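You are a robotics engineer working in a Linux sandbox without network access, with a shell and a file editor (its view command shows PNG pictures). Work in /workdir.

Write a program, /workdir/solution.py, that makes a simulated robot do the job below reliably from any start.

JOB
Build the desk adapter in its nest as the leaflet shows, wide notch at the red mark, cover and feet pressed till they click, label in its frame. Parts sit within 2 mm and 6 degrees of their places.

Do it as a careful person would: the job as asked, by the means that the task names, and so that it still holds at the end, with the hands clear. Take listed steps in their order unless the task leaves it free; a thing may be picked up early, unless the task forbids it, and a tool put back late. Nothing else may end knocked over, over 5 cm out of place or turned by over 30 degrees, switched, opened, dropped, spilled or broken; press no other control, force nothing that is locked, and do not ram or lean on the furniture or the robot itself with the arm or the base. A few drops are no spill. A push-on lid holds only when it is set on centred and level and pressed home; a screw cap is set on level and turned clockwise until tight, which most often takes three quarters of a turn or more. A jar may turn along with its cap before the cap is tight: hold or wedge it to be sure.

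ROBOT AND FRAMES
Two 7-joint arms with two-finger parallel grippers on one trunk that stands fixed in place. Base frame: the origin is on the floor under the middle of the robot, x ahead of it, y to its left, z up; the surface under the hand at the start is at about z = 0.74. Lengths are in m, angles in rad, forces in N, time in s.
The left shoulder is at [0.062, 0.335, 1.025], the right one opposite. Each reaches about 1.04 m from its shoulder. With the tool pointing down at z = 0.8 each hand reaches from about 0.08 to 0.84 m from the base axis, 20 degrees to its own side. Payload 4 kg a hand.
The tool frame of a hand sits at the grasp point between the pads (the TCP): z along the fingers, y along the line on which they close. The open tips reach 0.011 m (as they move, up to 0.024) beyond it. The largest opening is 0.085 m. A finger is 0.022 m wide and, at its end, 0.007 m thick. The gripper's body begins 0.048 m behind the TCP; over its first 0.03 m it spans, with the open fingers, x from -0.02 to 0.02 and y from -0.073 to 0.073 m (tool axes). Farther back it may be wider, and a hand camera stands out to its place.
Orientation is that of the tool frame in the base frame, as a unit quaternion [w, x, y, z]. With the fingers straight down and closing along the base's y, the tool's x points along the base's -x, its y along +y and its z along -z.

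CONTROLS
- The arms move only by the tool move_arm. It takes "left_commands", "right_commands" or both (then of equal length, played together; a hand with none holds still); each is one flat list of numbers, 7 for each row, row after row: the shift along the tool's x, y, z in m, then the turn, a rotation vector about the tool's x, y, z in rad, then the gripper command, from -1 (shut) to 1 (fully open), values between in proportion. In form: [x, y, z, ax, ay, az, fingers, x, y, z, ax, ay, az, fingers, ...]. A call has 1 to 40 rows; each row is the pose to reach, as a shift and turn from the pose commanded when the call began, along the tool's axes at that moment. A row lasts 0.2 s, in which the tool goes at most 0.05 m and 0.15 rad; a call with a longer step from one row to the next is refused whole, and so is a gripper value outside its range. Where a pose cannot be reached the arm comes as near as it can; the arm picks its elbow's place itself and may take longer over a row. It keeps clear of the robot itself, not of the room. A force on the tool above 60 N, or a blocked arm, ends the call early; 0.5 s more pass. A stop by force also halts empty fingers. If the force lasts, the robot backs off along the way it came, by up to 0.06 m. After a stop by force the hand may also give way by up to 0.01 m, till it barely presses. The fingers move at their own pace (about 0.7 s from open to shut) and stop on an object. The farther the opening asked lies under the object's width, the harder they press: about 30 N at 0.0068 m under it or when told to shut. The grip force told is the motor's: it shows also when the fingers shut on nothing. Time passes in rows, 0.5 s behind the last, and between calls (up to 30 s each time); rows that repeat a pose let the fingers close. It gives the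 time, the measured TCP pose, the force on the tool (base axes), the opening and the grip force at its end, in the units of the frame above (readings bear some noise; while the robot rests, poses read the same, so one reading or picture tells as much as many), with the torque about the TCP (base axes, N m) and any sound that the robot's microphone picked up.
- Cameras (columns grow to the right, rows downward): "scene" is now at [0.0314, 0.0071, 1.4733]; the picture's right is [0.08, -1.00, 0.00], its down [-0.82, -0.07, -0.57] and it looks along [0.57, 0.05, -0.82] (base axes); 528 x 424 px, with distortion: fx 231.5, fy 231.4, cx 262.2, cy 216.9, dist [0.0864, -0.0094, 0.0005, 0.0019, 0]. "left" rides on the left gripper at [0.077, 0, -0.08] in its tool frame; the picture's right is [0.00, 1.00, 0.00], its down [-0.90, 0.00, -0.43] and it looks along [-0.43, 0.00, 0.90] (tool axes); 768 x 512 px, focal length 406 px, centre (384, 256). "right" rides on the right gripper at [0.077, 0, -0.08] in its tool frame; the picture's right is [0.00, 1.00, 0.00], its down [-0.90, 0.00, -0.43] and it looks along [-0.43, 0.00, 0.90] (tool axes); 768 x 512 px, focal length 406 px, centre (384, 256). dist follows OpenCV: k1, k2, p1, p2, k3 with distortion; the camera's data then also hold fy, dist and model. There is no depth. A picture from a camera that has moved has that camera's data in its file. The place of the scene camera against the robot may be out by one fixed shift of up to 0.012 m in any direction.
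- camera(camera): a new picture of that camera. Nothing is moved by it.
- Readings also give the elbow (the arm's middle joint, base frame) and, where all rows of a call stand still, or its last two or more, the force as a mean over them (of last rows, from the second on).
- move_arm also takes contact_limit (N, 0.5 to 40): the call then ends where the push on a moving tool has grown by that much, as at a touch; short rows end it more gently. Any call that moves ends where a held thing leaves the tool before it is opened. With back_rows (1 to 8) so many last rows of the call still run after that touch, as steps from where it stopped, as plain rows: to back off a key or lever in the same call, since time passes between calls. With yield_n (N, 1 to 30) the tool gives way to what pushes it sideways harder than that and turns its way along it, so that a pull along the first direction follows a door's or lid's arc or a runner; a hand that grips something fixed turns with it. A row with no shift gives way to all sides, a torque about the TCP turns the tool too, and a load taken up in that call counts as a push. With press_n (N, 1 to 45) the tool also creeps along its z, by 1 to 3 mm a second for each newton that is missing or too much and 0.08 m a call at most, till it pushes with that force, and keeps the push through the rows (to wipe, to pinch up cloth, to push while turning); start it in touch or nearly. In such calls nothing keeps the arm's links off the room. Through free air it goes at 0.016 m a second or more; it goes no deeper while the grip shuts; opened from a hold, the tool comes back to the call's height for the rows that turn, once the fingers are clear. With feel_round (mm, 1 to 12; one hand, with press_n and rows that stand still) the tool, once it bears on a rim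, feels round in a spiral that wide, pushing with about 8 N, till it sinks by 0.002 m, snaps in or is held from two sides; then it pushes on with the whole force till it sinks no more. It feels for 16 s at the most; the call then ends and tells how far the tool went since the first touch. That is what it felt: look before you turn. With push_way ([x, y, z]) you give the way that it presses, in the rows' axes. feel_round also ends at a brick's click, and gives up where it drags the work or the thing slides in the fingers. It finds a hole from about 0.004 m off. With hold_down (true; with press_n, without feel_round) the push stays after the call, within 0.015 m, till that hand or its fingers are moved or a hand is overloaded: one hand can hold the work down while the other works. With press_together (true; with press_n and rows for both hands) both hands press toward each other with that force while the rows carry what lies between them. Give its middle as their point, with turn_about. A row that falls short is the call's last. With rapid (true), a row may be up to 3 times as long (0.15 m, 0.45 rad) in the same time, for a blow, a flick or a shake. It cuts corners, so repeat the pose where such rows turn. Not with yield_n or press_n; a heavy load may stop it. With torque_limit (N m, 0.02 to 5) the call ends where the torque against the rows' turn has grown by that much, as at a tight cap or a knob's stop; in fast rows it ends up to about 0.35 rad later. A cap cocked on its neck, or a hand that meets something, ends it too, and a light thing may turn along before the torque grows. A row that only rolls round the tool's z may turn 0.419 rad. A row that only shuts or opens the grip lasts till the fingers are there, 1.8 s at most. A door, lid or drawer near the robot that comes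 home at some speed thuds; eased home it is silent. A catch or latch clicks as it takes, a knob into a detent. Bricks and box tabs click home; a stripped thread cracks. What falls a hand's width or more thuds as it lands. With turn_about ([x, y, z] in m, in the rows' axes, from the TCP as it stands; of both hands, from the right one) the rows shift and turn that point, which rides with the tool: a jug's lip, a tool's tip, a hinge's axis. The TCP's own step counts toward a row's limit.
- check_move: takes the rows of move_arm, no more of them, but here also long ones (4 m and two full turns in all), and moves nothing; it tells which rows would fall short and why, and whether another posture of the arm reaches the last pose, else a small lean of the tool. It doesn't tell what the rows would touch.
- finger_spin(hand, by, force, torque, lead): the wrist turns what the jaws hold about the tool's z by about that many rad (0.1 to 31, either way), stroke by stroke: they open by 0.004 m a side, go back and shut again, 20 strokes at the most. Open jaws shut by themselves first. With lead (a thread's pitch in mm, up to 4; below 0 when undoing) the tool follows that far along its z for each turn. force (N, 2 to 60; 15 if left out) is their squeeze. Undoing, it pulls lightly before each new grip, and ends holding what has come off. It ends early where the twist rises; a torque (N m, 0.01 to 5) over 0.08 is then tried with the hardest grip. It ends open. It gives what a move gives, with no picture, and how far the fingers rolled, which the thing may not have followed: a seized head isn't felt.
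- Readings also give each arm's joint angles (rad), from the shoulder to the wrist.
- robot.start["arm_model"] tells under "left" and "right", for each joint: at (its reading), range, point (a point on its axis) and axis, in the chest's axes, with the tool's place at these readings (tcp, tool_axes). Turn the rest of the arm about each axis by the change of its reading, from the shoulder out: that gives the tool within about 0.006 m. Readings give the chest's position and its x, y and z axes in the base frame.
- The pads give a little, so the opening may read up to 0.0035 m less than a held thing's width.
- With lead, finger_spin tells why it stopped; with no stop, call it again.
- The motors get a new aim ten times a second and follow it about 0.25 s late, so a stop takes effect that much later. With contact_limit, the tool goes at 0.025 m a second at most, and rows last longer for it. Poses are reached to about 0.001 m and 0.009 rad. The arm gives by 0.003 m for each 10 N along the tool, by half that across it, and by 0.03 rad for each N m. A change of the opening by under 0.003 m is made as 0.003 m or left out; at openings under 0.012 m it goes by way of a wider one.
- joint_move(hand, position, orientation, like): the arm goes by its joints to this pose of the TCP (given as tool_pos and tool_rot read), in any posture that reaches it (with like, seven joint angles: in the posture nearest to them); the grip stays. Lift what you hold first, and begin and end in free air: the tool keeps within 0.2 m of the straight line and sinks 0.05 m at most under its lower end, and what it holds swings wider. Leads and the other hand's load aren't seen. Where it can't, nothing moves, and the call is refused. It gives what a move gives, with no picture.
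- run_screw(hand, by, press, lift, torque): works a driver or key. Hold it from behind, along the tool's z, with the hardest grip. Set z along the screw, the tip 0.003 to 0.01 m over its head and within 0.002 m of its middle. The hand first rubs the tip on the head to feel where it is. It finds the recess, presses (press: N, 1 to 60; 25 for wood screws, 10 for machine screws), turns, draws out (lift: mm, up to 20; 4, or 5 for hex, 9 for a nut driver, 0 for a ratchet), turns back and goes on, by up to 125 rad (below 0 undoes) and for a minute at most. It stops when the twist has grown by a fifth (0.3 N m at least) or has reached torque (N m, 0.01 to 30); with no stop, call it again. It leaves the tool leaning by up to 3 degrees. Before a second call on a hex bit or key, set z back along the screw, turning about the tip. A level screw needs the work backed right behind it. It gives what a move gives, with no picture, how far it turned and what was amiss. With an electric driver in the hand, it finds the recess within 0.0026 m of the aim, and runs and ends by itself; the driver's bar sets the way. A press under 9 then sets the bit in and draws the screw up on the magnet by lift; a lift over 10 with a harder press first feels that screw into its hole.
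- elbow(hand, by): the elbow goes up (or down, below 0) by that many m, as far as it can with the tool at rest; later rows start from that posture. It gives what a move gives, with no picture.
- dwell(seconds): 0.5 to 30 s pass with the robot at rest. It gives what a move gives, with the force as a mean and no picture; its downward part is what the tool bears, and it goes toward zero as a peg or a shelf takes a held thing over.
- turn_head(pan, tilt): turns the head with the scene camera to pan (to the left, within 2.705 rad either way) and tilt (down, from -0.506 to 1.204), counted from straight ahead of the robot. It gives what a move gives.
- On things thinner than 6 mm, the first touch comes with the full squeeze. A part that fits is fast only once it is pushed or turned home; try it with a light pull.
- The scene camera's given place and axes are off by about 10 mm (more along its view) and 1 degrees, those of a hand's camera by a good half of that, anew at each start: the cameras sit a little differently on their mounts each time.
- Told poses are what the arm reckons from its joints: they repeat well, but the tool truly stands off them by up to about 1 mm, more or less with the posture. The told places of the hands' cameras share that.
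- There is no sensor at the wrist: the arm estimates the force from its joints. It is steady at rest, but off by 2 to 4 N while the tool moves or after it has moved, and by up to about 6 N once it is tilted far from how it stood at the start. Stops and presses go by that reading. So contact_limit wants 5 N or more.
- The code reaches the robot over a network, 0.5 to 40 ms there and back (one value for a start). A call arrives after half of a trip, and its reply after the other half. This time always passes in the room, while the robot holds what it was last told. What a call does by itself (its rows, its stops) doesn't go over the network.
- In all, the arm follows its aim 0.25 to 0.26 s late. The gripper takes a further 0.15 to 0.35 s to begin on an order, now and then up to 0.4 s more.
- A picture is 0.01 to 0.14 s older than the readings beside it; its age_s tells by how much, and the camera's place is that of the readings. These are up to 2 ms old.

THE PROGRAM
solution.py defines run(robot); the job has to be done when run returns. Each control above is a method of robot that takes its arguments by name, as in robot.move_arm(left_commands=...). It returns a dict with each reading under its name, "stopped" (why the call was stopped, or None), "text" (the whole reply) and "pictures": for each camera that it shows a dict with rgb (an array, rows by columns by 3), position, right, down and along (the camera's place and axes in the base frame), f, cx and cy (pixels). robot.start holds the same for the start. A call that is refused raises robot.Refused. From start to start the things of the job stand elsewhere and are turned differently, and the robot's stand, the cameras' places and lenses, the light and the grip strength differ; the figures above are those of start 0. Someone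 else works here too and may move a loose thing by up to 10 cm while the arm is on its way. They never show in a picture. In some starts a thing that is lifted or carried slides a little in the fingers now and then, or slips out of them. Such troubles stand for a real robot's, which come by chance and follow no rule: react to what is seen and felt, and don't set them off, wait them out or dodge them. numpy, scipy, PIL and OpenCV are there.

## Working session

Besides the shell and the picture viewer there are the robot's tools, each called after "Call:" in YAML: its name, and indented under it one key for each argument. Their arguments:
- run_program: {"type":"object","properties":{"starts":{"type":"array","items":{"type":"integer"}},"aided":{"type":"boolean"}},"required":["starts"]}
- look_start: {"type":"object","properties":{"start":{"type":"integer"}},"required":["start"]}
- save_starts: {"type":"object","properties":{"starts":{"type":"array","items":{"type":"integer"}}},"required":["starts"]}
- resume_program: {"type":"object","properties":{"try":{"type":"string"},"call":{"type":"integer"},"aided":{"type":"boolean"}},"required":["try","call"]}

Start 0 reads:
clock: 0.0
left_tool_pos: [0.5726, 0.3785, 0.9828]
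left_tool_rot: [0.001, -0.001, 1.0, -0.001]
left_wrist_force: [0.0, 0.0, 0.0]
left_ft_torque: [0.0, 0.0, 0.0]
left_width: 0.0851
left_gripper_force: 0.1
left_joint angles: [0.337, 0.609, 0.766, 1.36, -0.422, 1.337, -2.709]
left_elbow: [0.293, 0.2559, 1.3668]
right_tool_pos: [0.5172, -0.1665, 1.0323]
right_tool_rot: [0.0, 0.0, 1.0, 0.0]
right_wrist_force: [0.0, 0.0, 0.0]
right_ft_torque: [0.0, 0.0, 0.0]
right_width: 0.0851
right_gripper_force: 0.0
right_joint angles: [-0.077, 0.531, -0.714, 1.323, 0.342, 1.41, 2.52]
right_elbow: [0.2681, -0.3528, 1.3898]
chest position: [-0.0001, 0.0001, 1.0248]
chest axes: [[1.0, 0.0004, 0.0], [-0.0004, 1.0, 0.0], [0.0, 0.0, 1.0]]
head pan, tilt: [0.08, 0.96]
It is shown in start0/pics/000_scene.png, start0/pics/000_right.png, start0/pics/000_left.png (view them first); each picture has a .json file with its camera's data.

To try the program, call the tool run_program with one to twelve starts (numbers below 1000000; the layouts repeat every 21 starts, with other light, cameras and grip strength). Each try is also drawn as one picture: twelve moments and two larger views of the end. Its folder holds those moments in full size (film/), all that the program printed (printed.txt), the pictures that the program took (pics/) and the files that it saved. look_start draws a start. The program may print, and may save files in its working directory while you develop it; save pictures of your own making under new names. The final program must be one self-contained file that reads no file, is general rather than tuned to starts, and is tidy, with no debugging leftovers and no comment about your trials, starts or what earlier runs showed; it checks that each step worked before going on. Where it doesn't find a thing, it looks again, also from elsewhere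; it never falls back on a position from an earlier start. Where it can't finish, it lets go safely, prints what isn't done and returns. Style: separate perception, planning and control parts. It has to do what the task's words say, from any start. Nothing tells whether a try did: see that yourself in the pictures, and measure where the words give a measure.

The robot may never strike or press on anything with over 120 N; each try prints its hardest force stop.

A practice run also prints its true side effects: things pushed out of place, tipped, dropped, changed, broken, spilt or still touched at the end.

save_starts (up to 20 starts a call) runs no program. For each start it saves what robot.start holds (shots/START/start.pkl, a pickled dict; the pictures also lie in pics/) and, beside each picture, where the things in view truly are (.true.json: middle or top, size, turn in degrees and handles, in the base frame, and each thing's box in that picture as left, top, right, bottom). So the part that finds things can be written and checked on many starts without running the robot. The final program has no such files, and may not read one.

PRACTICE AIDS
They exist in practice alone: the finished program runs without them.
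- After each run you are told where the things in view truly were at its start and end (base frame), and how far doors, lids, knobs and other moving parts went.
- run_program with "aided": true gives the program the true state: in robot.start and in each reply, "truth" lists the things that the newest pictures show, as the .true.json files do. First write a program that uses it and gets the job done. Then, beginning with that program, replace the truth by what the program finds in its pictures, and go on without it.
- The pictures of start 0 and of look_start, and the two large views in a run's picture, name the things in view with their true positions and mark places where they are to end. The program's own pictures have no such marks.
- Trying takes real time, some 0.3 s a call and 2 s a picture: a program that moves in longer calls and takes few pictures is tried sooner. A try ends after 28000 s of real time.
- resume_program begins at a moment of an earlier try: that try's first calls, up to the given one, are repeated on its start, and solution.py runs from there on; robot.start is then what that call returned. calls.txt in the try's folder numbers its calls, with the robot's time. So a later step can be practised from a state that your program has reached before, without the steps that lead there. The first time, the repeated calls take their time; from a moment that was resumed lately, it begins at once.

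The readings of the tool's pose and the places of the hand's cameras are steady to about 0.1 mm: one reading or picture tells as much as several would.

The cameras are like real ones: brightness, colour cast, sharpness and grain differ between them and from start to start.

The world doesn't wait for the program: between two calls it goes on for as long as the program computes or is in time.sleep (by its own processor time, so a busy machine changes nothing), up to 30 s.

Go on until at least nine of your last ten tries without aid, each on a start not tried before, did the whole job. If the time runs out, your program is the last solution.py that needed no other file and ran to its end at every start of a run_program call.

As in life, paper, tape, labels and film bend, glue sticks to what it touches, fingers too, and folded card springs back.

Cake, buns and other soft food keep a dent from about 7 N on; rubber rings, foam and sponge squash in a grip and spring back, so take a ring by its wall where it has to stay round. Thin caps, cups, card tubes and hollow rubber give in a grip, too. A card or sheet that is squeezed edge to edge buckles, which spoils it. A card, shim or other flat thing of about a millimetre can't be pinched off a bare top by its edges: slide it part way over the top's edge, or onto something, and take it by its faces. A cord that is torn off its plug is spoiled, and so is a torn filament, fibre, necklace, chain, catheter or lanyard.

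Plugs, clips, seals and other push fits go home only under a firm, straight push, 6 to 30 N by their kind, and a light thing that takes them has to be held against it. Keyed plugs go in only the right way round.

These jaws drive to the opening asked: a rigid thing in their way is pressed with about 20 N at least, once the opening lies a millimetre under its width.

```bash
cd /workdir; ls -laR . | head -50; cat start0/pics/*.json; nproc; free -g; python3 -c "import cv2, scipy, numpy; print(cv2.__version__, scipy.__version__, numpy.__version__)"
```

```text
.:
total 16
drwxr-xr-x  4 agent agent 4096 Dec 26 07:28 .
drwxr-xr-x 22 root  root  4096 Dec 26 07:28 ..
drwxr-xr-x  2 agent agent 4096 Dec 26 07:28 pics
drwxr-xr-x  3 agent agent 4096 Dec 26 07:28 start0

./pics:
total 8
drwxr-xr-x 2 agent agent 4096 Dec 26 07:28 .
drwxr-xr-x 4 agent agent 4096 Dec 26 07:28 ..

./start0:
total 12
drwxr-xr-x 3 agent agent 4096 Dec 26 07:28 .
drwxr-xr-x 4 agent agent 4096 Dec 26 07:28 ..
drwxr-xr-x 2 agent agent 4096 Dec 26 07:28 pics

./start0/pics:
total 1416
drwxr-xr-x 2 agent agent   4096 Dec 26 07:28 .
drwxr-xr-x 3 agent agent   4096 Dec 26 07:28 ..
-rw-r--r-- 1 agent agent    192 Jan  1  1970 000_left.json
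-rw-r--r-- 1 agent agent 518615 Jan  1  1970 000_left.png
-rw-r--r-- 1 agent agent    195 Jan  1  1970 000_right.json
-rw-r--r-- 1 agent agent 545256 Jan  1  1970 000_right.png
-rw-r--r-- 1 agent agent    276 Jan  1  1970 000_scene.json
-rw-r--r-- 1 agent agent 357091 Jan  1  1970 000_scene.png
{"position": [0.4951, 0.3783, 1.0623], "right": [-0.0021, 1.0, -0.001], "down": [0.9017, 0.0023, 0.4325], "along": [0.4325, 0.0, -0.9017], "f": 406.4, "cx": 384.0, "cy": 256.0, "age_s": 0.107}{"position": [0.4407, -0.1672, 1.1122], "right": [-0.0011, 1.0, 0.0006], "down": [0.9023, 0.0007, 0.4311], "along": [0.4311, 0.001, -0.9023], "f": 406.4, "cx": 384.0, "cy": 256.0, "age_s": 0.118}{"position": [0.0314, 0.0071, 1.4733], "right": [0.0805, -0.9968, 0.0], "down": [-0.8165, -0.0659, -0.5736], "along": [0.5717, 0.0462, -0.8192], "f": 231.5, "cx": 262.2, "cy": 216.9, "fy": 231.4, "dist": [0.0864, -0.0094, 0.0005, 0.0019, 0], "model": "radial", "age_s": 0.132}2
               total        used        free      shared  buff/cache   available
Mem:               3           0           3           0           0           3
Swap:              0           0           0
4.12.0 1.16.1 2.3.5
```

View /workdir/start0/pics/000_scene.png

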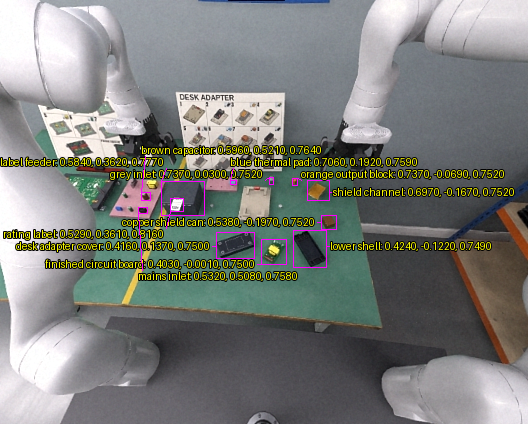

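View /workdir/start0/pics/000_right.png

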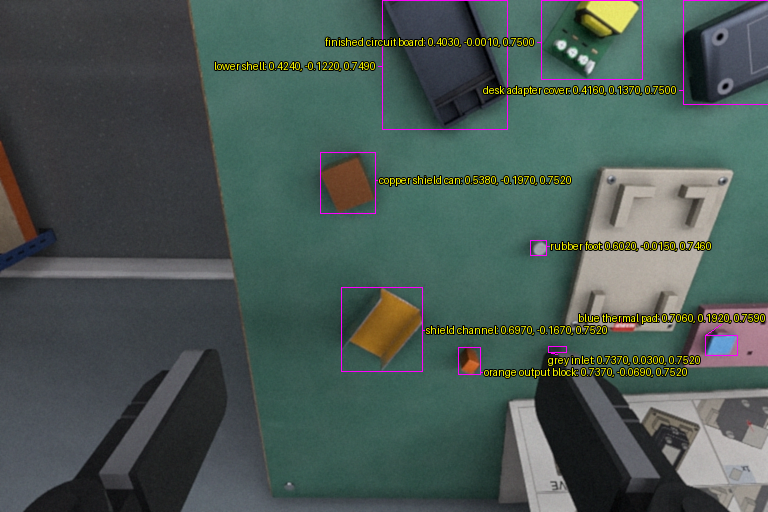

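View /workdir/start0/pics/000_left.png

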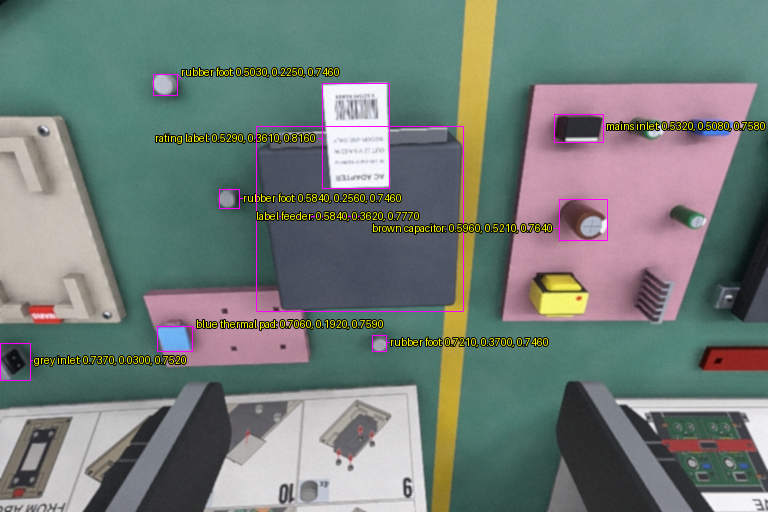

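Call:
save_starts:
  starts: [0,1,2,3,4,5,6,7,8,9,10,11,12,13,14,15,16,17,18,19]

```text
shots/0: start.pkl, pics/000_scene.true.json, pics/000_right.true.json, pics/000_left.true.json
shots/1: start.pkl, pics/000_scene.true.json, pics/000_right.true.json, pics/000_left.true.json
shots/2: start.pkl, pics/000_scene.true.json, pics/000_right.true.json, pics/000_left.true.json
shots/3: start.pkl, pics/000_scene.true.json, pics/000_right.true.json, pics/000_left.true.json
shots/4: start.pkl, pics/000_scene.true.json, pics/000_right.true.json, pics/000_left.true.json
shots/5: start.pkl, pics/000_scene.true.json, pics/000_right.true.json, pics/000_left.true.json
shots/6: start.pkl, pics/000_scene.true.json, pics/000_right.true.json, pics/000_left.true.json
shots/7: start.pkl, pics/000_scene.true.json, pics/000_right.true.json, pics/000_left.true.json
shots/8: start.pkl, pics/000_scene.true.json, pics/000_right.true.json, pics/000_left.true.json
shots/9: start.pkl, pics/000_scene.true.json, pics/000_right.true.json, pics/000_left.true.json
shots/10: start.pkl, pics/000_scene.true.json, pics/000_right.true.json, pics/000_left.true.json
shots/11: start.pkl, pics/000_scene.true.json, pics/000_right.true.json, pics/000_left.true.json
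shots/12: start.pkl, pics/000_scene.true.json, pics/000_right.true.json, pics/000_left.true.json
shots/13: start.pkl, pics/000_scene.true.json, pics/000_right.true.json, pics/000_left.true.json
shots/14: start.pkl, pics/000_scene.true.json, pics/000_right.true.json, pics/000_left.true.json
shots/15: start.pkl, pics/000_scene.true.json, pics/000_right.true.json, pics/000_left.true.json
shots/16: start.pkl, pics/000_scene.true.json, pics/000_right.true.json, pics/000_left.true.json
shots/17: start.pkl, pics/000_scene.true.json, pics/000_right.true.json, pics/000_left.true.json
shots/18: start.pkl, pics/000_scene.true.json, pics/000_right.true.json, pics/000_left.true.json
shots/19: start.pkl, pics/000_scene.true.json, pics/000_right.true.json, pics/000_left.true.json
```

Call:
look_start:
  start: 1

```text
clock: 0.0
left_tool_pos: [0.4463, 0.1105, 1.0897]
left_tool_rot: [-0.001, -0.001, 1.0, 0.0]
left_wrist_force: [0.0, 0.0, 0.0]
left_ft_torque: [0.0, 0.0, 0.0]
left_width: 0.0851
left_gripper_force: 0.2
left_joint angles: [0.194, 0.358, -0.483, 1.321, 0.162, 1.503, 2.48]
left_elbow: [0.203, 0.3079, 1.4199]
right_tool_pos: [0.4867, -0.2416, 1.0243]
right_tool_rot: [0.001, 0.0, 1.0, 0.0]
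right_wrist_force: [0.0, 0.0, 0.0]
right_ft_torque: [0.0, 0.0, 0.0]
right_width: 0.0851
right_gripper_force: 0.0
right_joint angles: [-0.463, 0.524, -1.063, 1.513, 0.463, 1.374, 2.508]
right_elbow: [0.2401, -0.4302, 1.392]
chest position: [0.0, -0.0001, 1.0246]
chest axes: [[1.0, 0.0004, 0.0], [-0.0004, 1.0, 0.0], [0.0, 0.0, 1.0]]
head pan, tilt: [0.031, 0.932]
pictures: runs/002_start1/pics/000_scene.png, runs/002_start1/pics/000_right.png, runs/002_start1/pics/000_left.png
```

```bash
cd /workdir; cat shots/0/pics/000_scene.true.json; echo; cat shots/0/pics/000_left.true.json; echo;  cat shots/0/pics/000_right.true.json; echo; ls shots/0/pics; python3 -c "
import pickle
d=pickle.load(open('shots/0/start.pkl','rb'))
for k,v in d.items():
    if k!='pictures': print(k, repr(v))
print({k:{a:(b if a!='rgb' else b.shape) for a,b in v.items()} for k,v in d['pictures'].items()})
"
```

```text
{"time_s": 0.0, "things": [{"name": "lower shell", "centre": [0.424, -0.122, 0.749], "size": [0.058, 0.124, 0.018], "yaw": 119.0, "tilt": 0, "foot_top_z": [0.74, 0.758], "box": [293, 230, 326, 267]}, {"name": "shield channel", "centre": [0.697, -0.167, 0.752], "size": [0.051, 0.076, 0.024], "yaw": -123.0, "tilt": 0, "foot_top_z": [0.74, 0.764], "box": [307, 180, 329, 200]}, {"name": "finished circuit board", "centre": [0.403, -0.001, 0.75], "size": [0.047, 0.084, 0.021], "yaw": 62.0, "tilt": 0, "foot_top_z": [0.74, 0.761], "box": [261, 239, 286, 264]}, {"name": "grey inlet", "centre": [0.737, 0.03, 0.752], "size": [0.024, 0.017, 0.024], "yaw": 7.0, "tilt": 0, "foot_top_z": [0.74, 0.764], "box": [269, 177, 273, 184]}, {"name": "orange output block", "centre": [0.737, -0.069, 0.752], "size": [0.016, 0.017, 0.024], "yaw": 153.0, "tilt": 0, "foot_top_z": [0.74, 0.764], "box": [292, 178, 297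, 185]}, {"name": "blue thermal pad", "centre": [0.706, 0.192, 0.759], "size": [0.024, 0.024, 0.003], "yaw": -88.0, "tilt": 0, "foot_top_z": [0.758, 0.761], "box": [230, 180, 236, 184]}, {"name": "copper shield can", "centre": [0.538, -0.197, 0.752], "size": [0.039, 0.035, 0.024], "yaw": 22.0, "tilt": 0, "foot_top_z": [0.74, 0.764], "box": [321, 215, 336, 229]}, {"name": "rating label", "centre": [0.529, 0.361, 0.816], "size": [0.034, 0.056, 0.0], "yaw": -88.0, "tilt": 0, "foot_top_z": [0.815, 0.816], "box": [170, 198, 183, 211]}, {"name": "desk adapter cover", "centre": [0.416, 0.137, 0.75], "size": [0.058, 0.124, 0.02], "yaw": 26.0, "tilt": 0, "foot_top_z": [0.74, 0.76], "box": [216, 232, 254, 258]}, {"name": "rubber foot", "centre": [0.584, 0.256, 0.746], "size": [0.013, 0.013, 0.012], "yaw": -26.0, "tilt": 0, "foot_top_z": [0.74, 0.752]}, {"name": "rubber foot", "centre": [0.602, -0.015, 0.746], "size": [0.013, 0.013, 0.012], "yaw": 26.0, "tilt": 0, "foot_top_z": [0.74, 0.752]}, {"name": "rubber foot", "centre": [0.503, 0.225, 0.746], "size": [0.013, 0.013, 0.012], "yaw": -3.0, "tilt": 0, "foot_top_z": [0.74, 0.752]}, {"name": "rubber foot", "centre": [0.721, 0.37, 0.746], "size": [0.013, 0.013, 0.012], "yaw": -37.0, "tilt": 0, "foot_top_z": [0.74, 0.752]}, {"name": "label feeder", "centre": [0.584, 0.362, 0.777], "size": [0.12, 0.118, 0.075], "yaw": -88.0, "tilt": 0, "foot_top_z": [0.74, 0.815], "box": [161, 181, 204, 215]}, {"name": "brown capacitor", "centre": [0.596, 0.521, 0.764], "size": [0.022, 0.022, 0.035], "yaw": -90.0, "tilt": 0, "foot_top_z": [0.746, 0.781], "box": [141, 192, 150, 200]}, {"name": "mains inlet", "centre": [0.532, 0.508, 0.758], "size": [0.024, 0.016, 0.023], "yaw": -90.0, "tilt": 0, "foot_top_z": [0.746, 0.769], "box": [138, 207, 147, 213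]}]}
{"time_s": 0.0, "things": [{"name": "lower shell", "centre": [0.424, -0.122, 0.749], "size": [0.058, 0.124, 0.018], "yaw": 119.0, "tilt": 0, "foot_top_z": [0.74, 0.758]}, {"name": "shield channel", "centre": [0.697, -0.167, 0.752], "size": [0.051, 0.076, 0.024], "yaw": -123.0, "tilt": 0, "foot_top_z": [0.74, 0.764]}, {"name": "finished circuit board", "centre": [0.403, -0.001, 0.75], "size": [0.047, 0.084, 0.021], "yaw": 62.0, "tilt": 0, "foot_top_z": [0.74, 0.761]}, {"name": "grey inlet", "centre": [0.737, 0.03, 0.752], "size": [0.024, 0.017, 0.024], "yaw": 7.0, "tilt": 0, "foot_top_z": [0.74, 0.764], "box": [0, 343, 30, 380]}, {"name": "orange output block", "centre": [0.737, -0.069, 0.752], "size": [0.016, 0.017, 0.024], "yaw": 153.0, "tilt": 0, "foot_top_z": [0.74, 0.764]}, {"name": "blue thermal pad", "centre": [0.706, 0.192, 0.759], "size": [0.024, 0.024, 0.003], "yaw": -88.0, "tilt": 0, "foot_top_z": [0.758, 0.761], "box": [157, 326, 192, 351]}, {"name": "copper shield can", "centre": [0.538, -0.197, 0.752], "size": [0.039, 0.035, 0.024], "yaw": 22.0, "tilt": 0, "foot_top_z": [0.74, 0.764]}, {"name": "rating label", "centre": [0.529, 0.361, 0.816], "size": [0.034, 0.056, 0.0], "yaw": -88.0, "tilt": 0, "foot_top_z": [0.815, 0.816], "box": [322, 83, 389, 188]}, {"name": "desk adapter cover", "centre": [0.416, 0.137, 0.75], "size": [0.058, 0.124, 0.02], "yaw": 26.0, "tilt": 0, "foot_top_z": [0.74, 0.76]}, {"name": "rubber foot", "centre": [0.584, 0.256, 0.746], "size": [0.013, 0.013, 0.012], "yaw": -26.0, "tilt": 0, "foot_top_z": [0.74, 0.752], "box": [219, 189, 239, 208]}, {"name": "rubber foot", "centre": [0.602, -0.015, 0.746], "size": [0.013, 0.013, 0.012], "yaw": 26.0, "tilt": 0, "foot_top_z": [0.74, 0.752]}, {"name": "rubber foot", "centre": [0.503, 0.225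, 0.746], "size": [0.013, 0.013, 0.012], "yaw": -3.0, "tilt": 0, "foot_top_z": [0.74, 0.752], "box": [153, 74, 177, 95]}, {"name": "rubber foot", "centre": [0.721, 0.37, 0.746], "size": [0.013, 0.013, 0.012], "yaw": -37.0, "tilt": 0, "foot_top_z": [0.74, 0.752], "box": [372, 335, 386, 351]}, {"name": "label feeder", "centre": [0.584, 0.362, 0.777], "size": [0.12, 0.118, 0.075], "yaw": -88.0, "tilt": 0, "foot_top_z": [0.74, 0.815], "box": [256, 126, 463, 311]}, {"name": "brown capacitor", "centre": [0.596, 0.521, 0.764], "size": [0.022, 0.022, 0.035], "yaw": -90.0, "tilt": 0, "foot_top_z": [0.746, 0.781], "box": [559, 199, 607, 240]}, {"name": "mains inlet", "centre": [0.532, 0.508, 0.758], "size": [0.024, 0.016, 0.023], "yaw": -90.0, "tilt": 0, "foot_top_z": [0.746, 0.769], "box": [554, 114, 603, 142]}]}
{"time_s": 0.0, "things": [{"name": "lower shell", "centre": [0.424, -0.122, 0.749], "size": [0.058, 0.124, 0.018], "yaw": 119.0, "tilt": 0, "foot_top_z": [0.74, 0.758], "box": [382, 0, 507, 129]}, {"name": "shield channel", "centre": [0.697, -0.167, 0.752], "size": [0.051, 0.076, 0.024], "yaw": -123.0, "tilt": 0, "foot_top_z": [0.74, 0.764], "box": [341, 287, 422, 371]}, {"name": "finished circuit board", "centre": [0.403, -0.001, 0.75], "size": [0.047, 0.084, 0.021], "yaw": 62.0, "tilt": 0, "foot_top_z": [0.74, 0.761], "box": [541, 0, 642, 79]}, {"name": "grey inlet", "centre": [0.737, 0.03, 0.752], "size": [0.024, 0.017, 0.024], "yaw": 7.0, "tilt": 0, "foot_top_z": [0.74, 0.764], "box": [548, 346, 566, 352]}, {"name": "orange output block", "centre": [0.737, -0.069, 0.752], "size": [0.016, 0.017, 0.024], "yaw": 153.0, "tilt": 0, "foot_top_z": [0.74, 0.764], "box": [458, 347, 480, 374]}, {"name": "blue thermal pad", "centre": [0.706, 0.192, 0.759], "size": [0.024, 0.024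, 0.003], "yaw": -88.0, "tilt": 0, "foot_top_z": [0.758, 0.761], "box": [705, 335, 737, 355]}, {"name": "copper shield can", "centre": [0.538, -0.197, 0.752], "size": [0.039, 0.035, 0.024], "yaw": 22.0, "tilt": 0, "foot_top_z": [0.74, 0.764], "box": [320, 152, 375, 213]}, {"name": "rating label", "centre": [0.529, 0.361, 0.816], "size": [0.034, 0.056, 0.0], "yaw": -88.0, "tilt": 0, "foot_top_z": [0.815, 0.816]}, {"name": "desk adapter cover", "centre": [0.416, 0.137, 0.75], "size": [0.058, 0.124, 0.02], "yaw": 26.0, "tilt": 0, "foot_top_z": [0.74, 0.76], "box": [683, 0, 768, 104]}, {"name": "rubber foot", "centre": [0.584, 0.256, 0.746], "size": [0.013, 0.013, 0.012], "yaw": -26.0, "tilt": 0, "foot_top_z": [0.74, 0.752]}, {"name": "rubber foot", "centre": [0.602, -0.015, 0.746], "size": [0.013, 0.013, 0.012], "yaw": 26.0, "tilt": 0, "foot_top_z": [0.74, 0.752], "box": [530, 240, 546, 255]}, {"name": "rubber foot", "centre": [0.503, 0.225, 0.746], "size": [0.013, 0.013, 0.012], "yaw": -3.0, "tilt": 0, "foot_top_z": [0.74, 0.752]}, {"name": "rubber foot", "centre": [0.721, 0.37, 0.746], "size": [0.013, 0.013, 0.012], "yaw": -37.0, "tilt": 0, "foot_top_z": [0.74, 0.752]}, {"name": "label feeder", "centre": [0.584, 0.362, 0.777], "size": [0.12, 0.118, 0.075], "yaw": -88.0, "tilt": 0, "foot_top_z": [0.74, 0.815]}, {"name": "brown capacitor", "centre": [0.596, 0.521, 0.764], "size": [0.022, 0.022, 0.035], "yaw": -90.0, "tilt": 0, "foot_top_z": [0.746, 0.781]}, {"name": "mains inlet", "centre": [0.532, 0.508, 0.758], "size": [0.024, 0.016, 0.023], "yaw": -90.0, "tilt": 0, "foot_top_z": [0.746, 0.769]}]}
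000_left.json
000_left.png
000_left.true.json
000_right.json
000_right.png
000_right.true.json
000_scene.json
000_scene.png
000_scene.true.json
stopped None
text 'clock: 0.0\nleft_tool_pos: [0.5726, 0.3785, 0.9828]\nleft_tool_rot: [0.001, -0.001, 1.0, -0.001]\nleft_wrist_force: [0.0, 0.0, 0.0]\nleft_ft_torque: [0.0, 0.0, 0.0]\nleft_width: 0.0851\nleft_gripper_force: 0.1\nleft_joint angles: [0.337, 0.609, 0.766, 1.36, -0.422, 1.337, -2.709]\nleft_elbow: [0.293, 0.2559, 1.3668]\nright_tool_pos: [0.5172, -0.1665, 1.0323]\nright_tool_rot: [0.0, 0.0, 1.0, 0.0]\nright_wrist_force: [0.0, 0.0, 0.0]\nright_ft_torque: [0.0, 0.0, 0.0]\nright_width: 0.0851\nright_gripper_force: 0.0\nright_joint angles: [-0.077, 0.531, -0.714, 1.323, 0.342, 1.41, 2.52]\nright_elbow: [0.2681, -0.3528, 1.3898]\nchest position: [-0.0001, 0.0001, 1.0248]\nchest axes: [[1.0, 0.0004, 0.0], [-0.0004, 1.0, 0.0], [0.0, 0.0, 1.0]]\nhead pan, tilt: [0.08, 0.96]'
clock 0.0
left_tool_pos [0.5726, 0.3785, 0.9828]
left_tool_rot [0.001, -0.001, 1.0, -0.001]
left_wrist_force [0.0, 0.0, 0.0]
left_ft_torque [0.0, 0.0, 0.0]
left_width 0.0851
left_gripper_force 0.1
left_joint angles [0.337, 0.609, 0.766, 1.36, -0.422, 1.337, -2.709]
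left_elbow [0.293, 0.2559, 1.3668]
right_tool_pos [0.5172, -0.1665, 1.0323]
right_tool_rot [0.0, 0.0, 1.0, 0.0]
right_wrist_force [0.0, 0.0, 0.0]
right_ft_torque [0.0, 0.0, 0.0]
right_width 0.0851
right_gripper_force 0.0
right_joint angles [-0.077, 0.531, -0.714, 1.323, 0.342, 1.41, 2.52]
right_elbow [0.2681, -0.3528, 1.3898]
chest position [-0.0001, 0.0001, 1.0248]
chest axes [[1.0, 0.0004, 0.0], [-0.0004, 1.0, 0.0], [0.0, 0.0, 1.0]]
head pan, tilt [0.08, 0.96]
arm_model {'left': {'at': [0.33755, 0.60895, 0.7669, 1.35961, -0.42167, 1.3371, -2.70858], 'range': [[-3.05433, 3.05433], [-2.19911, 2.19911], [-3.05433, 3.05433], [0.03491, 2.53073], [-3.05433, 3.05433], [-2.04204, 2.04204], [-3.05433, 3.05433]], 'point': [[0.06, 0.33, -0.1284], [0.0618, 0.3351, 0.0], [0.1774, 0.3012, 0.1726], [0.2929, 0.2559, 0.3426], [0.4788, 0.3356, 0.292], [0.5724, 0.3788, 0.2675], [0.5727, 0.3785, 0.1001]], 'axis': [[0.0, 0.0, -1.0], [0.3312, 0.9436, 0.0], [0.5397, -0.1894, 0.8203], [-0.2986, 0.868, 0.3969], [0.8828, 0.4092, -0.2308], [-0.4209, 0.9071, -0.0015], [0.0014, -0.001, -1.0]], 'slides': [False, False, False, False, False, False, False], 'tcp': [0.5729, 0.3783, -0.042], 'tool_axes': [[-1.0, -0.0015, -0.0014], [-0.0015, 1.0, -0.001], [0.0014, -0.001, -1.0]]}, 'right': {'at': [-0.07627, 0.53075, -0.71297, 1.32279, 0.34139, 1.41075, 2.52078], 'range': [[-3.05433, 3.05433], [-2.19911, 2.19911], [-3.05433, 3.05433], [0.03491, 2.53073], [-3.05433, 3.05433], [-2.04204, 2.04204], [-3.05433, 3.05433]], 'point': [[0.06, -0.33, -0.1284], [0.0596, -0.3354, 0.0], [0.1653, -0.3498, 0.1814], [0.2682, -0.3529, 0.365], [0.4323, -0.228, 0.3339], [0.5173, -0.167, 0.317], [0.5171, -0.1668, 0.1495]], 'axis': [[0.0, 0.0, 1.0], [0.0761, 0.9971, 0.0], [-0.5047, 0.0385, -0.8624], [-0.5049, 0.7972, 0.3311],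 [-0.8027, -0.5746, 0.1594], [-0.582, 0.8132, 0.0005], [0.0003, -0.0004, 1.0]], 'slides': [False, False, False, False, False, False, False], 'tcp': [0.5171, -0.1667, 0.0075], 'tool_axes': [[-1.0, -0.0004, 0.0003], [-0.0004, 1.0, 0.0004], [-0.0003, 0.0004, -1.0]]}}
{'scene': {'position': array([0.0314, 0.0071, 1.4733]), 'right': array([ 0.0805, -0.9968,  0.    ]), 'down': array([-0.8165, -0.0659, -0.5736]), 'along': array([ 0.5717,  0.0462, -0.8192]), 'f': 231.5, 'cx': 262.2, 'cy': 216.9, 'fy': 231.4, 'dist': array([ 0.0864, -0.0094,  0.0005,  0.0019,  0.    ]), 'model': 'radial', 'age_s': 0.132, 'rgb': (424, 528, 3)}, 'right': {'position': array([ 0.4407, -0.1672,  1.1122]), 'right': array([-1.1e-03,  1.0e+00,  6.0e-04]), 'down': array([9.023e-01, 7.000e-04, 4.311e-01]), 'along': array([ 0.4311,  0.001 , -0.9023]), 'f': 406.4, 'cx': 384.0, 'cy': 256.0, 'age_s': 0.118, 'rgb': (512, 768, 3)}, 'left': {'position': array([0.4951, 0.3783, 1.0623]), 'right': array([-0.0021,  1.    , -0.001 ]), 'down': array([0.9017, 0.0023, 0.4325]), 'along': array([ 0.4325,  0.    , -0.9017]), 'f': 406.4, 'cx': 384.0, 'cy': 256.0, 'age_s': 0.107, 'rgb': (512, 768, 3)}}
```

View /workdir/runs/002_start1/pics/000_left.png

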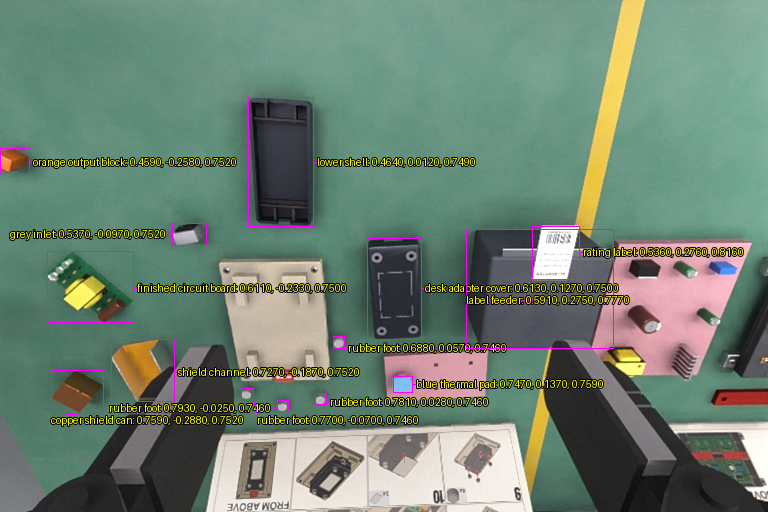

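View /workdir/runs/002_start1/pics/000_scene.png

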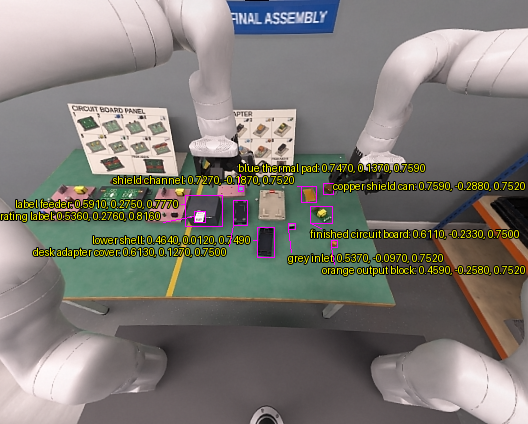

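Call:
save_starts:
  starts: [20,21,22]

```text
shots/20: start.pkl, pics/000_scene.true.json, pics/000_right.true.json, pics/000_left.true.json
shots/21: start.pkl, pics/000_scene.true.json, pics/000_right.true.json, pics/000_left.true.json
shots/22: start.pkl, pics/000_scene.true.json, pics/000_right.true.json, pics/000_left.true.json
```

```bash
cd /workdir; mkdir -p dev; cat > dev/tab.py <<'E'
import json,pickle,numpy as np
for s in range(23):
    T={}
    th=json.load(open(f'shots/{s}/pics/000_scene.true.json'))['things']
    d=pickle.load(open(f'shots/{s}/start.pkl','rb'))
    print('---',s,d['left_tool_pos'],d['right_tool_pos'],d['head pan, tilt'],d['chest position'], d['pictures']['left']['f'],d['pictures']['right']['f'],d['pictures']['scene']['f'])
    for t in th: print('   ',t['name'],t['centre'],t['size'],t['yaw'],t['tilt'])
E
python3 dev/tab.py | head -150
```

```text
--- 0 [0.5726, 0.3785, 0.9828] [0.5172, -0.1665, 1.0323] [0.08, 0.96] [-0.0001, 0.0001, 1.0248] 406.4 406.4 231.5
    lower shell [0.424, -0.122, 0.749] [0.058, 0.124, 0.018] 119.0 0
    shield channel [0.697, -0.167, 0.752] [0.051, 0.076, 0.024] -123.0 0
    finished circuit board [0.403, -0.001, 0.75] [0.047, 0.084, 0.021] 62.0 0
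    grey inlet [0.737, 0.03, 0.752] [0.024, 0.017, 0.024] 7.0 0
    orange output block [0.737, -0.069, 0.752] [0.016, 0.017, 0.024] 153.0 0
    blue thermal pad [0.706, 0.192, 0.759] [0.024, 0.024, 0.003] -88.0 0
    copper shield can [0.538, -0.197, 0.752] [0.039, 0.035, 0.024] 22.0 0
    rating label [0.529, 0.361, 0.816] [0.034, 0.056, 0.0] -88.0 0
    desk adapter cover [0.416, 0.137, 0.75] [0.058, 0.124, 0.02] 26.0 0
    rubber foot [0.584, 0.256, 0.746] [0.013, 0.013, 0.012] -26.0 0
    rubber foot [0.602, -0.015, 0.746] [0.013, 0.013, 0.012] 26.0 0
    rubber foot [0.503, 0.225, 0.746] [0.013, 0.013, 0.012] -3.0 0
    rubber foot [0.721, 0.37, 0.746] [0.013, 0.013, 0.012] -37.0 0
    label feeder [0.584, 0.362, 0.777] [0.12, 0.118, 0.075] -88.0 0
    brown capacitor [0.596, 0.521, 0.764] [0.022, 0.022, 0.035] -90.0 0
    mains inlet [0.532, 0.508, 0.758] [0.024, 0.016, 0.023] -90.0 0
--- 1 [0.4463, 0.1105, 1.0897] [0.4867, -0.2416, 1.0243] [0.031, 0.932] [0.0, -0.0001, 1.0246] 406.4 406.4 208.2
    lower shell [0.464, 0.012, 0.749] [0.058, 0.124, 0.018] 86.0 0
    shield channel [0.727, -0.187, 0.752] [0.051, 0.076, 0.024] 100.0 0
    finished circuit board [0.611, -0.233, 0.75] [0.047, 0.084, 0.021] -53.0 0
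    grey inlet [0.537, -0.097, 0.752] [0.024, 0.017, 0.024] 100.0 0
    orange output block [0.459, -0.258, 0.752] [0.016, 0.017, 0.024] 58.0 0
    blue thermal pad [0.747, 0.137, 0.759] [0.024, 0.024, 0.003] -87.0 0
    copper shield can [0.759, -0.288, 0.752] [0.039, 0.035, 0.024] -133.0 0
    rating label [0.536, 0.276, 0.816] [0.034, 0.056, 0.0] -91.0 0
    desk adapter cover [0.613, 0.127, 0.75] [0.058, 0.124, 0.02] 93.0 0
    rubber foot [0.688, 0.057, 0.746] [0.013, 0.013, 0.012] 3.0 0
    rubber foot [0.793, -0.025, 0.746] [0.013, 0.013, 0.012] 115.0 0
    rubber foot [0.77, -0.07, 0.746] [0.013, 0.013, 0.012] 180.0 0
    rubber foot [0.781, 0.028, 0.746] [0.013, 0.013, 0.012] 50.0 0
    label feeder [0.591, 0.275, 0.777] [0.12, 0.118, 0.075] -91.0 0
--- 2 [0.5002, 0.2128, 0.9839] [0.5152, -0.1724, 0.9901] [-0.07, 0.859] [0.0, 0.0002, 1.0249] 406.4 406.4 201.0
    lower shell [0.435, 0.061, 0.749] [0.058, 0.124, 0.018] 86.0 0
    shield channel [0.526, -0.073, 0.752] [0.051, 0.076, 0.024] -93.0 0
    finished circuit board [0.676, -0.043, 0.75] [0.047, 0.084, 0.021] 109.0 0
    grey inlet [0.583, -0.135, 0.752] [0.024, 0.017, 0.024] 10.0 0
    orange output block [0.586, -0.184, 0.752] [0.016, 0.017, 0.024] 134.0 0
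    blue thermal pad [0.713, 0.241, 0.759] [0.024, 0.024, 0.003] -88.0 0
    copper shield can [0.509, -0.166, 0.752] [0.039, 0.035, 0.024] 159.0 0
    rating label [0.536, 0.383, 0.816] [0.034, 0.056, 0.0] -95.0 0
    desk adapter cover [0.444, 0.174, 0.75] [0.058, 0.124, 0.02] -44.0 0
    rubber foot [0.746, 0.115, 0.746] [0.013, 0.013, 0.012] 175.0 0
    rubber foot [0.497, 0.303, 0.746] [0.013, 0.013, 0.012] -40.0 0
    rubber foot [0.535, 0.282, 0.746] [0.013, 0.013, 0.012] -155.0 0
    label feeder [0.591, 0.379, 0.777] [0.12, 0.118, 0.075] -95.0 0
    small parts holder [0.711, 0.286, 0.749] [0.132, 0.076, 0.018] -88.0 0
    mains inlet [0.532, 0.508, 0.758] [0.024, 0.016, 0.023] -90.0 0
    brown capacitor [0.596, 0.521, 0.764] [0.022, 0.022, 0.035] -90.0 0
--- 3 [0.5184, 0.1652, 1.0205] [0.4099, -0.2085, 1.0821] [0.075, 0.876] [-0.0, -0.0001, 1.0247] 406.4 406.4 216.8
    lower shell [0.794, -0.209, 0.749] [0.058, 0.124, 0.018] -165.0 0
    shield channel [0.785, 0.043, 0.752] [0.051, 0.076, 0.024] -93.0 0
    finished circuit board [0.494, -0.148, 0.75] [0.047, 0.084, 0.021] -49.0 0
    grey inlet [0.56, -0.244, 0.752] [0.024, 0.017, 0.024] -147.0 0
    orange output block [0.795, -0.063, 0.752] [0.016, 0.017, 0.024] -53.0 0
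    blue thermal pad [0.664, 0.248, 0.759] [0.024, 0.024, 0.003] -97.0 0
    copper shield can [0.474, 0.045, 0.752] [0.039, 0.035, 0.024] -161.0 0
    rating label [0.47, 0.345, 0.816] [0.034, 0.056, 0.0] -80.0 0
    desk adapter cover [0.488, 0.196, 0.75] [0.058, 0.124, 0.02] 174.0 0
    rubber foot [0.528, 0.029, 0.746] [0.013, 0.013, 0.012] 110.0 0
    rubber foot [0.589, 0.007, 0.746] [0.013, 0.013, 0.012] -43.0 0
    rubber foot [0.563, 0.114, 0.746] [0.013, 0.013, 0.012] 119.0 0
    label feeder [0.524, 0.355, 0.777] [0.12, 0.118, 0.075] -80.0 0
    small parts holder [0.669, 0.293, 0.749] [0.132, 0.076, 0.018] -97.0 0
    mains inlet [0.582, 0.508, 0.758] [0.024, 0.016, 0.023] -90.0 0
--- 4 [0.4968, 0.2203, 1.0071] [0.4695, -0.2738, 1.0706] [0.03, 0.909] [-0.0001, 0.0001, 1.0248] 406.4 406.4 199.0
    lower shell [0.61, -0.178, 0.749] [0.058, 0.124, 0.018] 4.0 0
    shield channel [0.417, 0.028, 0.752] [0.051, 0.076, 0.024] -98.0 0
    finished circuit board [0.564, 0.23, 0.75] [0.047, 0.084, 0.021] -100.0 0
    grey inlet [0.542, -0.219, 0.752] [0.024, 0.017, 0.024] 40.0 0
    orange output block [0.741, 0.05, 0.752] [0.016, 0.017, 0.024] 94.0 0
    blue thermal pad [0.715, 0.195, 0.759] [0.024, 0.024, 0.003] -90.0 0
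    copper shield can [0.688, -0.154, 0.752] [0.039, 0.035, 0.024] 57.0 0
    rating label [0.45, 0.361, 0.816] [0.034, 0.056, 0.0] -80.0 0
    desk adapter cover [0.447, 0.142, 0.75] [0.058, 0.124, 0.02] 170.0 0
    rubber foot [0.751, 0.131, 0.746] [0.013, 0.013, 0.012] 126.0 0
    rubber foot [0.718, 0.055, 0.746] [0.013, 0.013, 0.012] -25.0 180
    rubber foot [0.71, 0.357, 0.746] [0.013, 0.013, 0.012] -58.0 0
    rubber foot [0.646, 0.171, 0.746] [0.013, 0.013, 0.012] -174.0 0
    label feeder [0.504, 0.37, 0.777] [0.12, 0.118, 0.075] -80.0 0
    small parts holder [0.715, 0.24, 0.749] [0.132, 0.076, 0.018] -90.0 0
    mains inlet [0.532, 0.508, 0.758] [0.024, 0.016, 0.023] -90.0 0
--- 5 [0.464, 0.339, 1.0675] [0.4567, -0.0583, 1.017] [0.471, 1.016] [0.0, 0.0001, 1.0247] 406.4 406.4 200.6
    lower shell [0.415, 0.04, 0.749] [0.058, 0.124, 0.018] 109.0 0
    shield channel [0.626, -0.104, 0.752] [0.051, 0.076, 0.024] 146.0 0
    finished circuit board [0.711, -0.009, 0.75] [0.047, 0.084, 0.021] -105.0 0
    grey inlet [0.473, -0.092, 0.752] [0.024, 0.017, 0.024] -81.0 0
    orange output block [0.461, -0.047, 0.752] [0.016, 0.017, 0.024] 14.0 0
    blue thermal pad [0.702, 0.234, 0.759] [0.024, 0.024, 0.003] -86.0 0
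    copper shield can [0.741, 0.123, 0.752] [0.039, 0.035, 0.024] -178.0 0
    rating label [0.485, 0.432, 0.816] [0.034, 0.056, 0.0] -105.0 0
    desk adapter cover [0.529, 0.275, 0.75] [0.058, 0.124, 0.02] -86.0 0
    rubber foot [0.385, 0.219, 0.746] [0.013, 0.013, 0.012] -58.0 0
    rubber foot [0.635, 0.289, 0.746] [0.013, 0.013, 0.012] -50.0 0
    rubber foot [0.433, 0.242, 0.746] [0.013, 0.013, 0.012] -67.0 0
    rubber foot [0.766, 0.363, 0.746] [0.013, 0.013, 0.012] -57.0 0
    label feeder [0.538, 0.419, 0.777] [0.12, 0.118, 0.075] -105.0 0
    mains inlet [0.532, 0.558, 0.758] [0.024, 0.016, 0.023] -90.0 0
    brown capacitor [0.596, 0.571, 0.764] [0.022, 0.022, 0.035] -90.0 0
--- 6 [0.5254, 0.1389, 1.0201] [0.4892, -0.236, 0.9895] [0.019, 0.888] [-0.0, -0.0, 1.0249] 406.4 406.4 215.0
    lower shell [0.537, -0.354, 0.749] [0.058, 0.124, 0.018] 95.0 0
    shield channel [0.782, -0.295, 0.752] [0.051, 0.076, 0.024] 85.0 0
    finished circuit board [0.467, -0.022, 0.75] [0.047, 0.084, 0.021] -173.0 0
    grey inlet [0.472, -0.165, 0.752] [0.024, 0.017, 0.024] 55.0 0
    orange output block [0.645, -0.229, 0.752] [0.016, 0.017, 0.024] -92.0 0
    blue thermal pad [0.683, 0.11, 0.759] [0.024, 0.024, 0.003] -94.0 0
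    copper shield can [0.733, -0.178, 0.752] [0.039, 0.035, 0.024] 117.0 0
    rating label [0.479, 0.245, 0.816] [0.034, 0.056, 0.0] -58.0 0
    desk adapter cover [0.555, 0.112, 0.75] [0.058, 0.124, 0.02] -84.0 0
    rubber foot [0.384, -0.005, 0.746] [0.013, 0.013, 0.012] 132.0 0
    rubber foot [0.719, 0.269, 0.746] [0.013, 0.013, 0.012] -118.0 0
    rubber foot [0.738, -0.011, 0.746] [0.013, 0.013, 0.012] 13.0 0
    rubber foot [0.756, 0.199, 0.746] [0.013, 0.013, 0.012] -159.0 0
    label feeder [0.525, 0.275, 0.777] [0.12, 0.118, 0.075] -58.0 0
    small parts holder [0.686, 0.155, 0.749] [0.132, 0.076, 0.018] -94.0 0
    mains inlet [0.532, 0.408, 0.758] [0.024, 0.016, 0.023] -90.0 0
--- 7 [0.4909, 0.2332, 1.0001] [0.5263, -0.1329, 1.0042] [0.218, 0.843] [-0.0001, 0.0001, 1.0249] 406.4 406.4 240.5
    lower shell [0.557, 0.021, 0.749] [0.058, 0.124, 0.018] -170.0 0
    shield channel [0.35, 0.095, 0.752] [0.051, 0.076, 0.024] 140.0 0
    finished circuit board [0.718, 0.056, 0.75] [0.047, 0.084, 0.021] -38.0 0
    grey inlet [0.622, -0.177, 0.752] [0.024, 0.017, 0.024] 57.0 0
    orange output block [0.575, -0.178, 0.752] [0.016, 0.017, 0.024] -97.0 0
    blue thermal pad [0.726, 0.282, 0.759] [0.024, 0.024, 0.003] -89.0 0
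    copper shield can [0.549, -0.127, 0.752] [0.039, 0.035, 0.024] -13.0 0
    rating label [0.511, 0.48, 0.816] [0.034, 0.056, 0.0] -79.0 0
    desk adapter cover [0.537, 0.316, 0.75] [0.058, 0.124, 0.02] -94.0 0
    rubber foot [0.456, 0.196, 0.746] [0.013, 0.013, 0.012] -33.0 0
    rubber foot [0.497, 0.162, 0.746] [0.013, 0.013, 0.012] -176.0 0
    label feeder [0.565, 0.491, 0.777] [0.12, 0.118, 0.075] -79.0 0
    small parts holder [0.726, 0.327, 0.749] [0.132, 0.076, 0.018] -89.0 0
    leaflet [0.895, 0.197, 0.873] [0.42, 0.193, 0.265] -90.0 0
    mains inlet [0.532, 0.608, 0.758] [0.024, 0.016, 0.023] -90.0 0
--- 8 [0.5057, 0.3457, 0.9961] [0.454, -0.0716, 1.0378] [0.157, 0.948] [0.0001, -0.0001, 1.0248] 406.4 406.4 211.5
    lower shell [0.49, 0.012, 0.749] [0.058, 0.124, 0.018] 92.0 0
    shield channel [0.722, -0.005, 0.752] [0.051, 0.076, 0.024] -66.0 0
    finished circuit board [0.513, -0.166, 0.75] [0.047, 0.084, 0.021] 162.0 0
    grey inlet [0.606, 0.027, 0.752] [0.024, 0.017, 0.024] -2.0 0
    orange output block [0.627, -0.12, 0.752] [0.016, 0.017, 0.024] 59.0 0
    blue thermal pad [0.675, 0.254, 0.759] [0.024, 0.024, 0.003] -83.0 0
    copper shield can [0.789, -0.119, 0.752] [0.039, 0.035, 0.024] 130.0 0
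    rating label [0.491, 0.365, 0.816] [0.034, 0.056, 0.0] -85.0 0
    desk adapter cover [0.401, 0.147, 0.75] [0.058, 0.124, 0.02] 14.0 0
    rubber foot [0.548, 0.238, 0.746] [0.013, 0.013, 0.012] 148.0 0
    label feeder [0.546, 0.369, 0.777] [0.12, 0.118, 0.075] -85.0 0
    small parts holder [0.67, 0.299, 0.749] [0.132, 0.076, 0.018] -83.0 0
    mains inlet [0.532, 0.558, 0.758] [0.024, 0.016, 0.023] -90.0 0
    brown capacitor [0.596, 0.571, 0.764] [0.022, 0.022, 0.035] -90.0 0
    green capacitor [0.532, 0.603, 0.76] [0.012, 0.012, 0.027] -90.0 0
    yellow transformer [0.662, 0.565, 0.762] [0.036, 0.03, 0.031] -90.0 0
--- 9 [0.462, 0.285, 1.0135] [0.5292, -0.1234, 1.0128] [0.155, 0.922] [0.0002, 0.0001, 1.0249] 406.4 406.4 192.9Traceback (most recent call last):
  File "/workdir/dev/tab.py", line 7, in <module>
    for t in th: print('   ',t['name'],t['centre'],t['size'],t['yaw'],t['tilt'])
                 ~~~~~^^^^^^^^^^^^^^^^^^^^^^^^^^^^^^^^^^^^^^^^^^^^^^^^^^^^^^^^^^
BrokenPipeError: [Errno 32] Broken pipe
```

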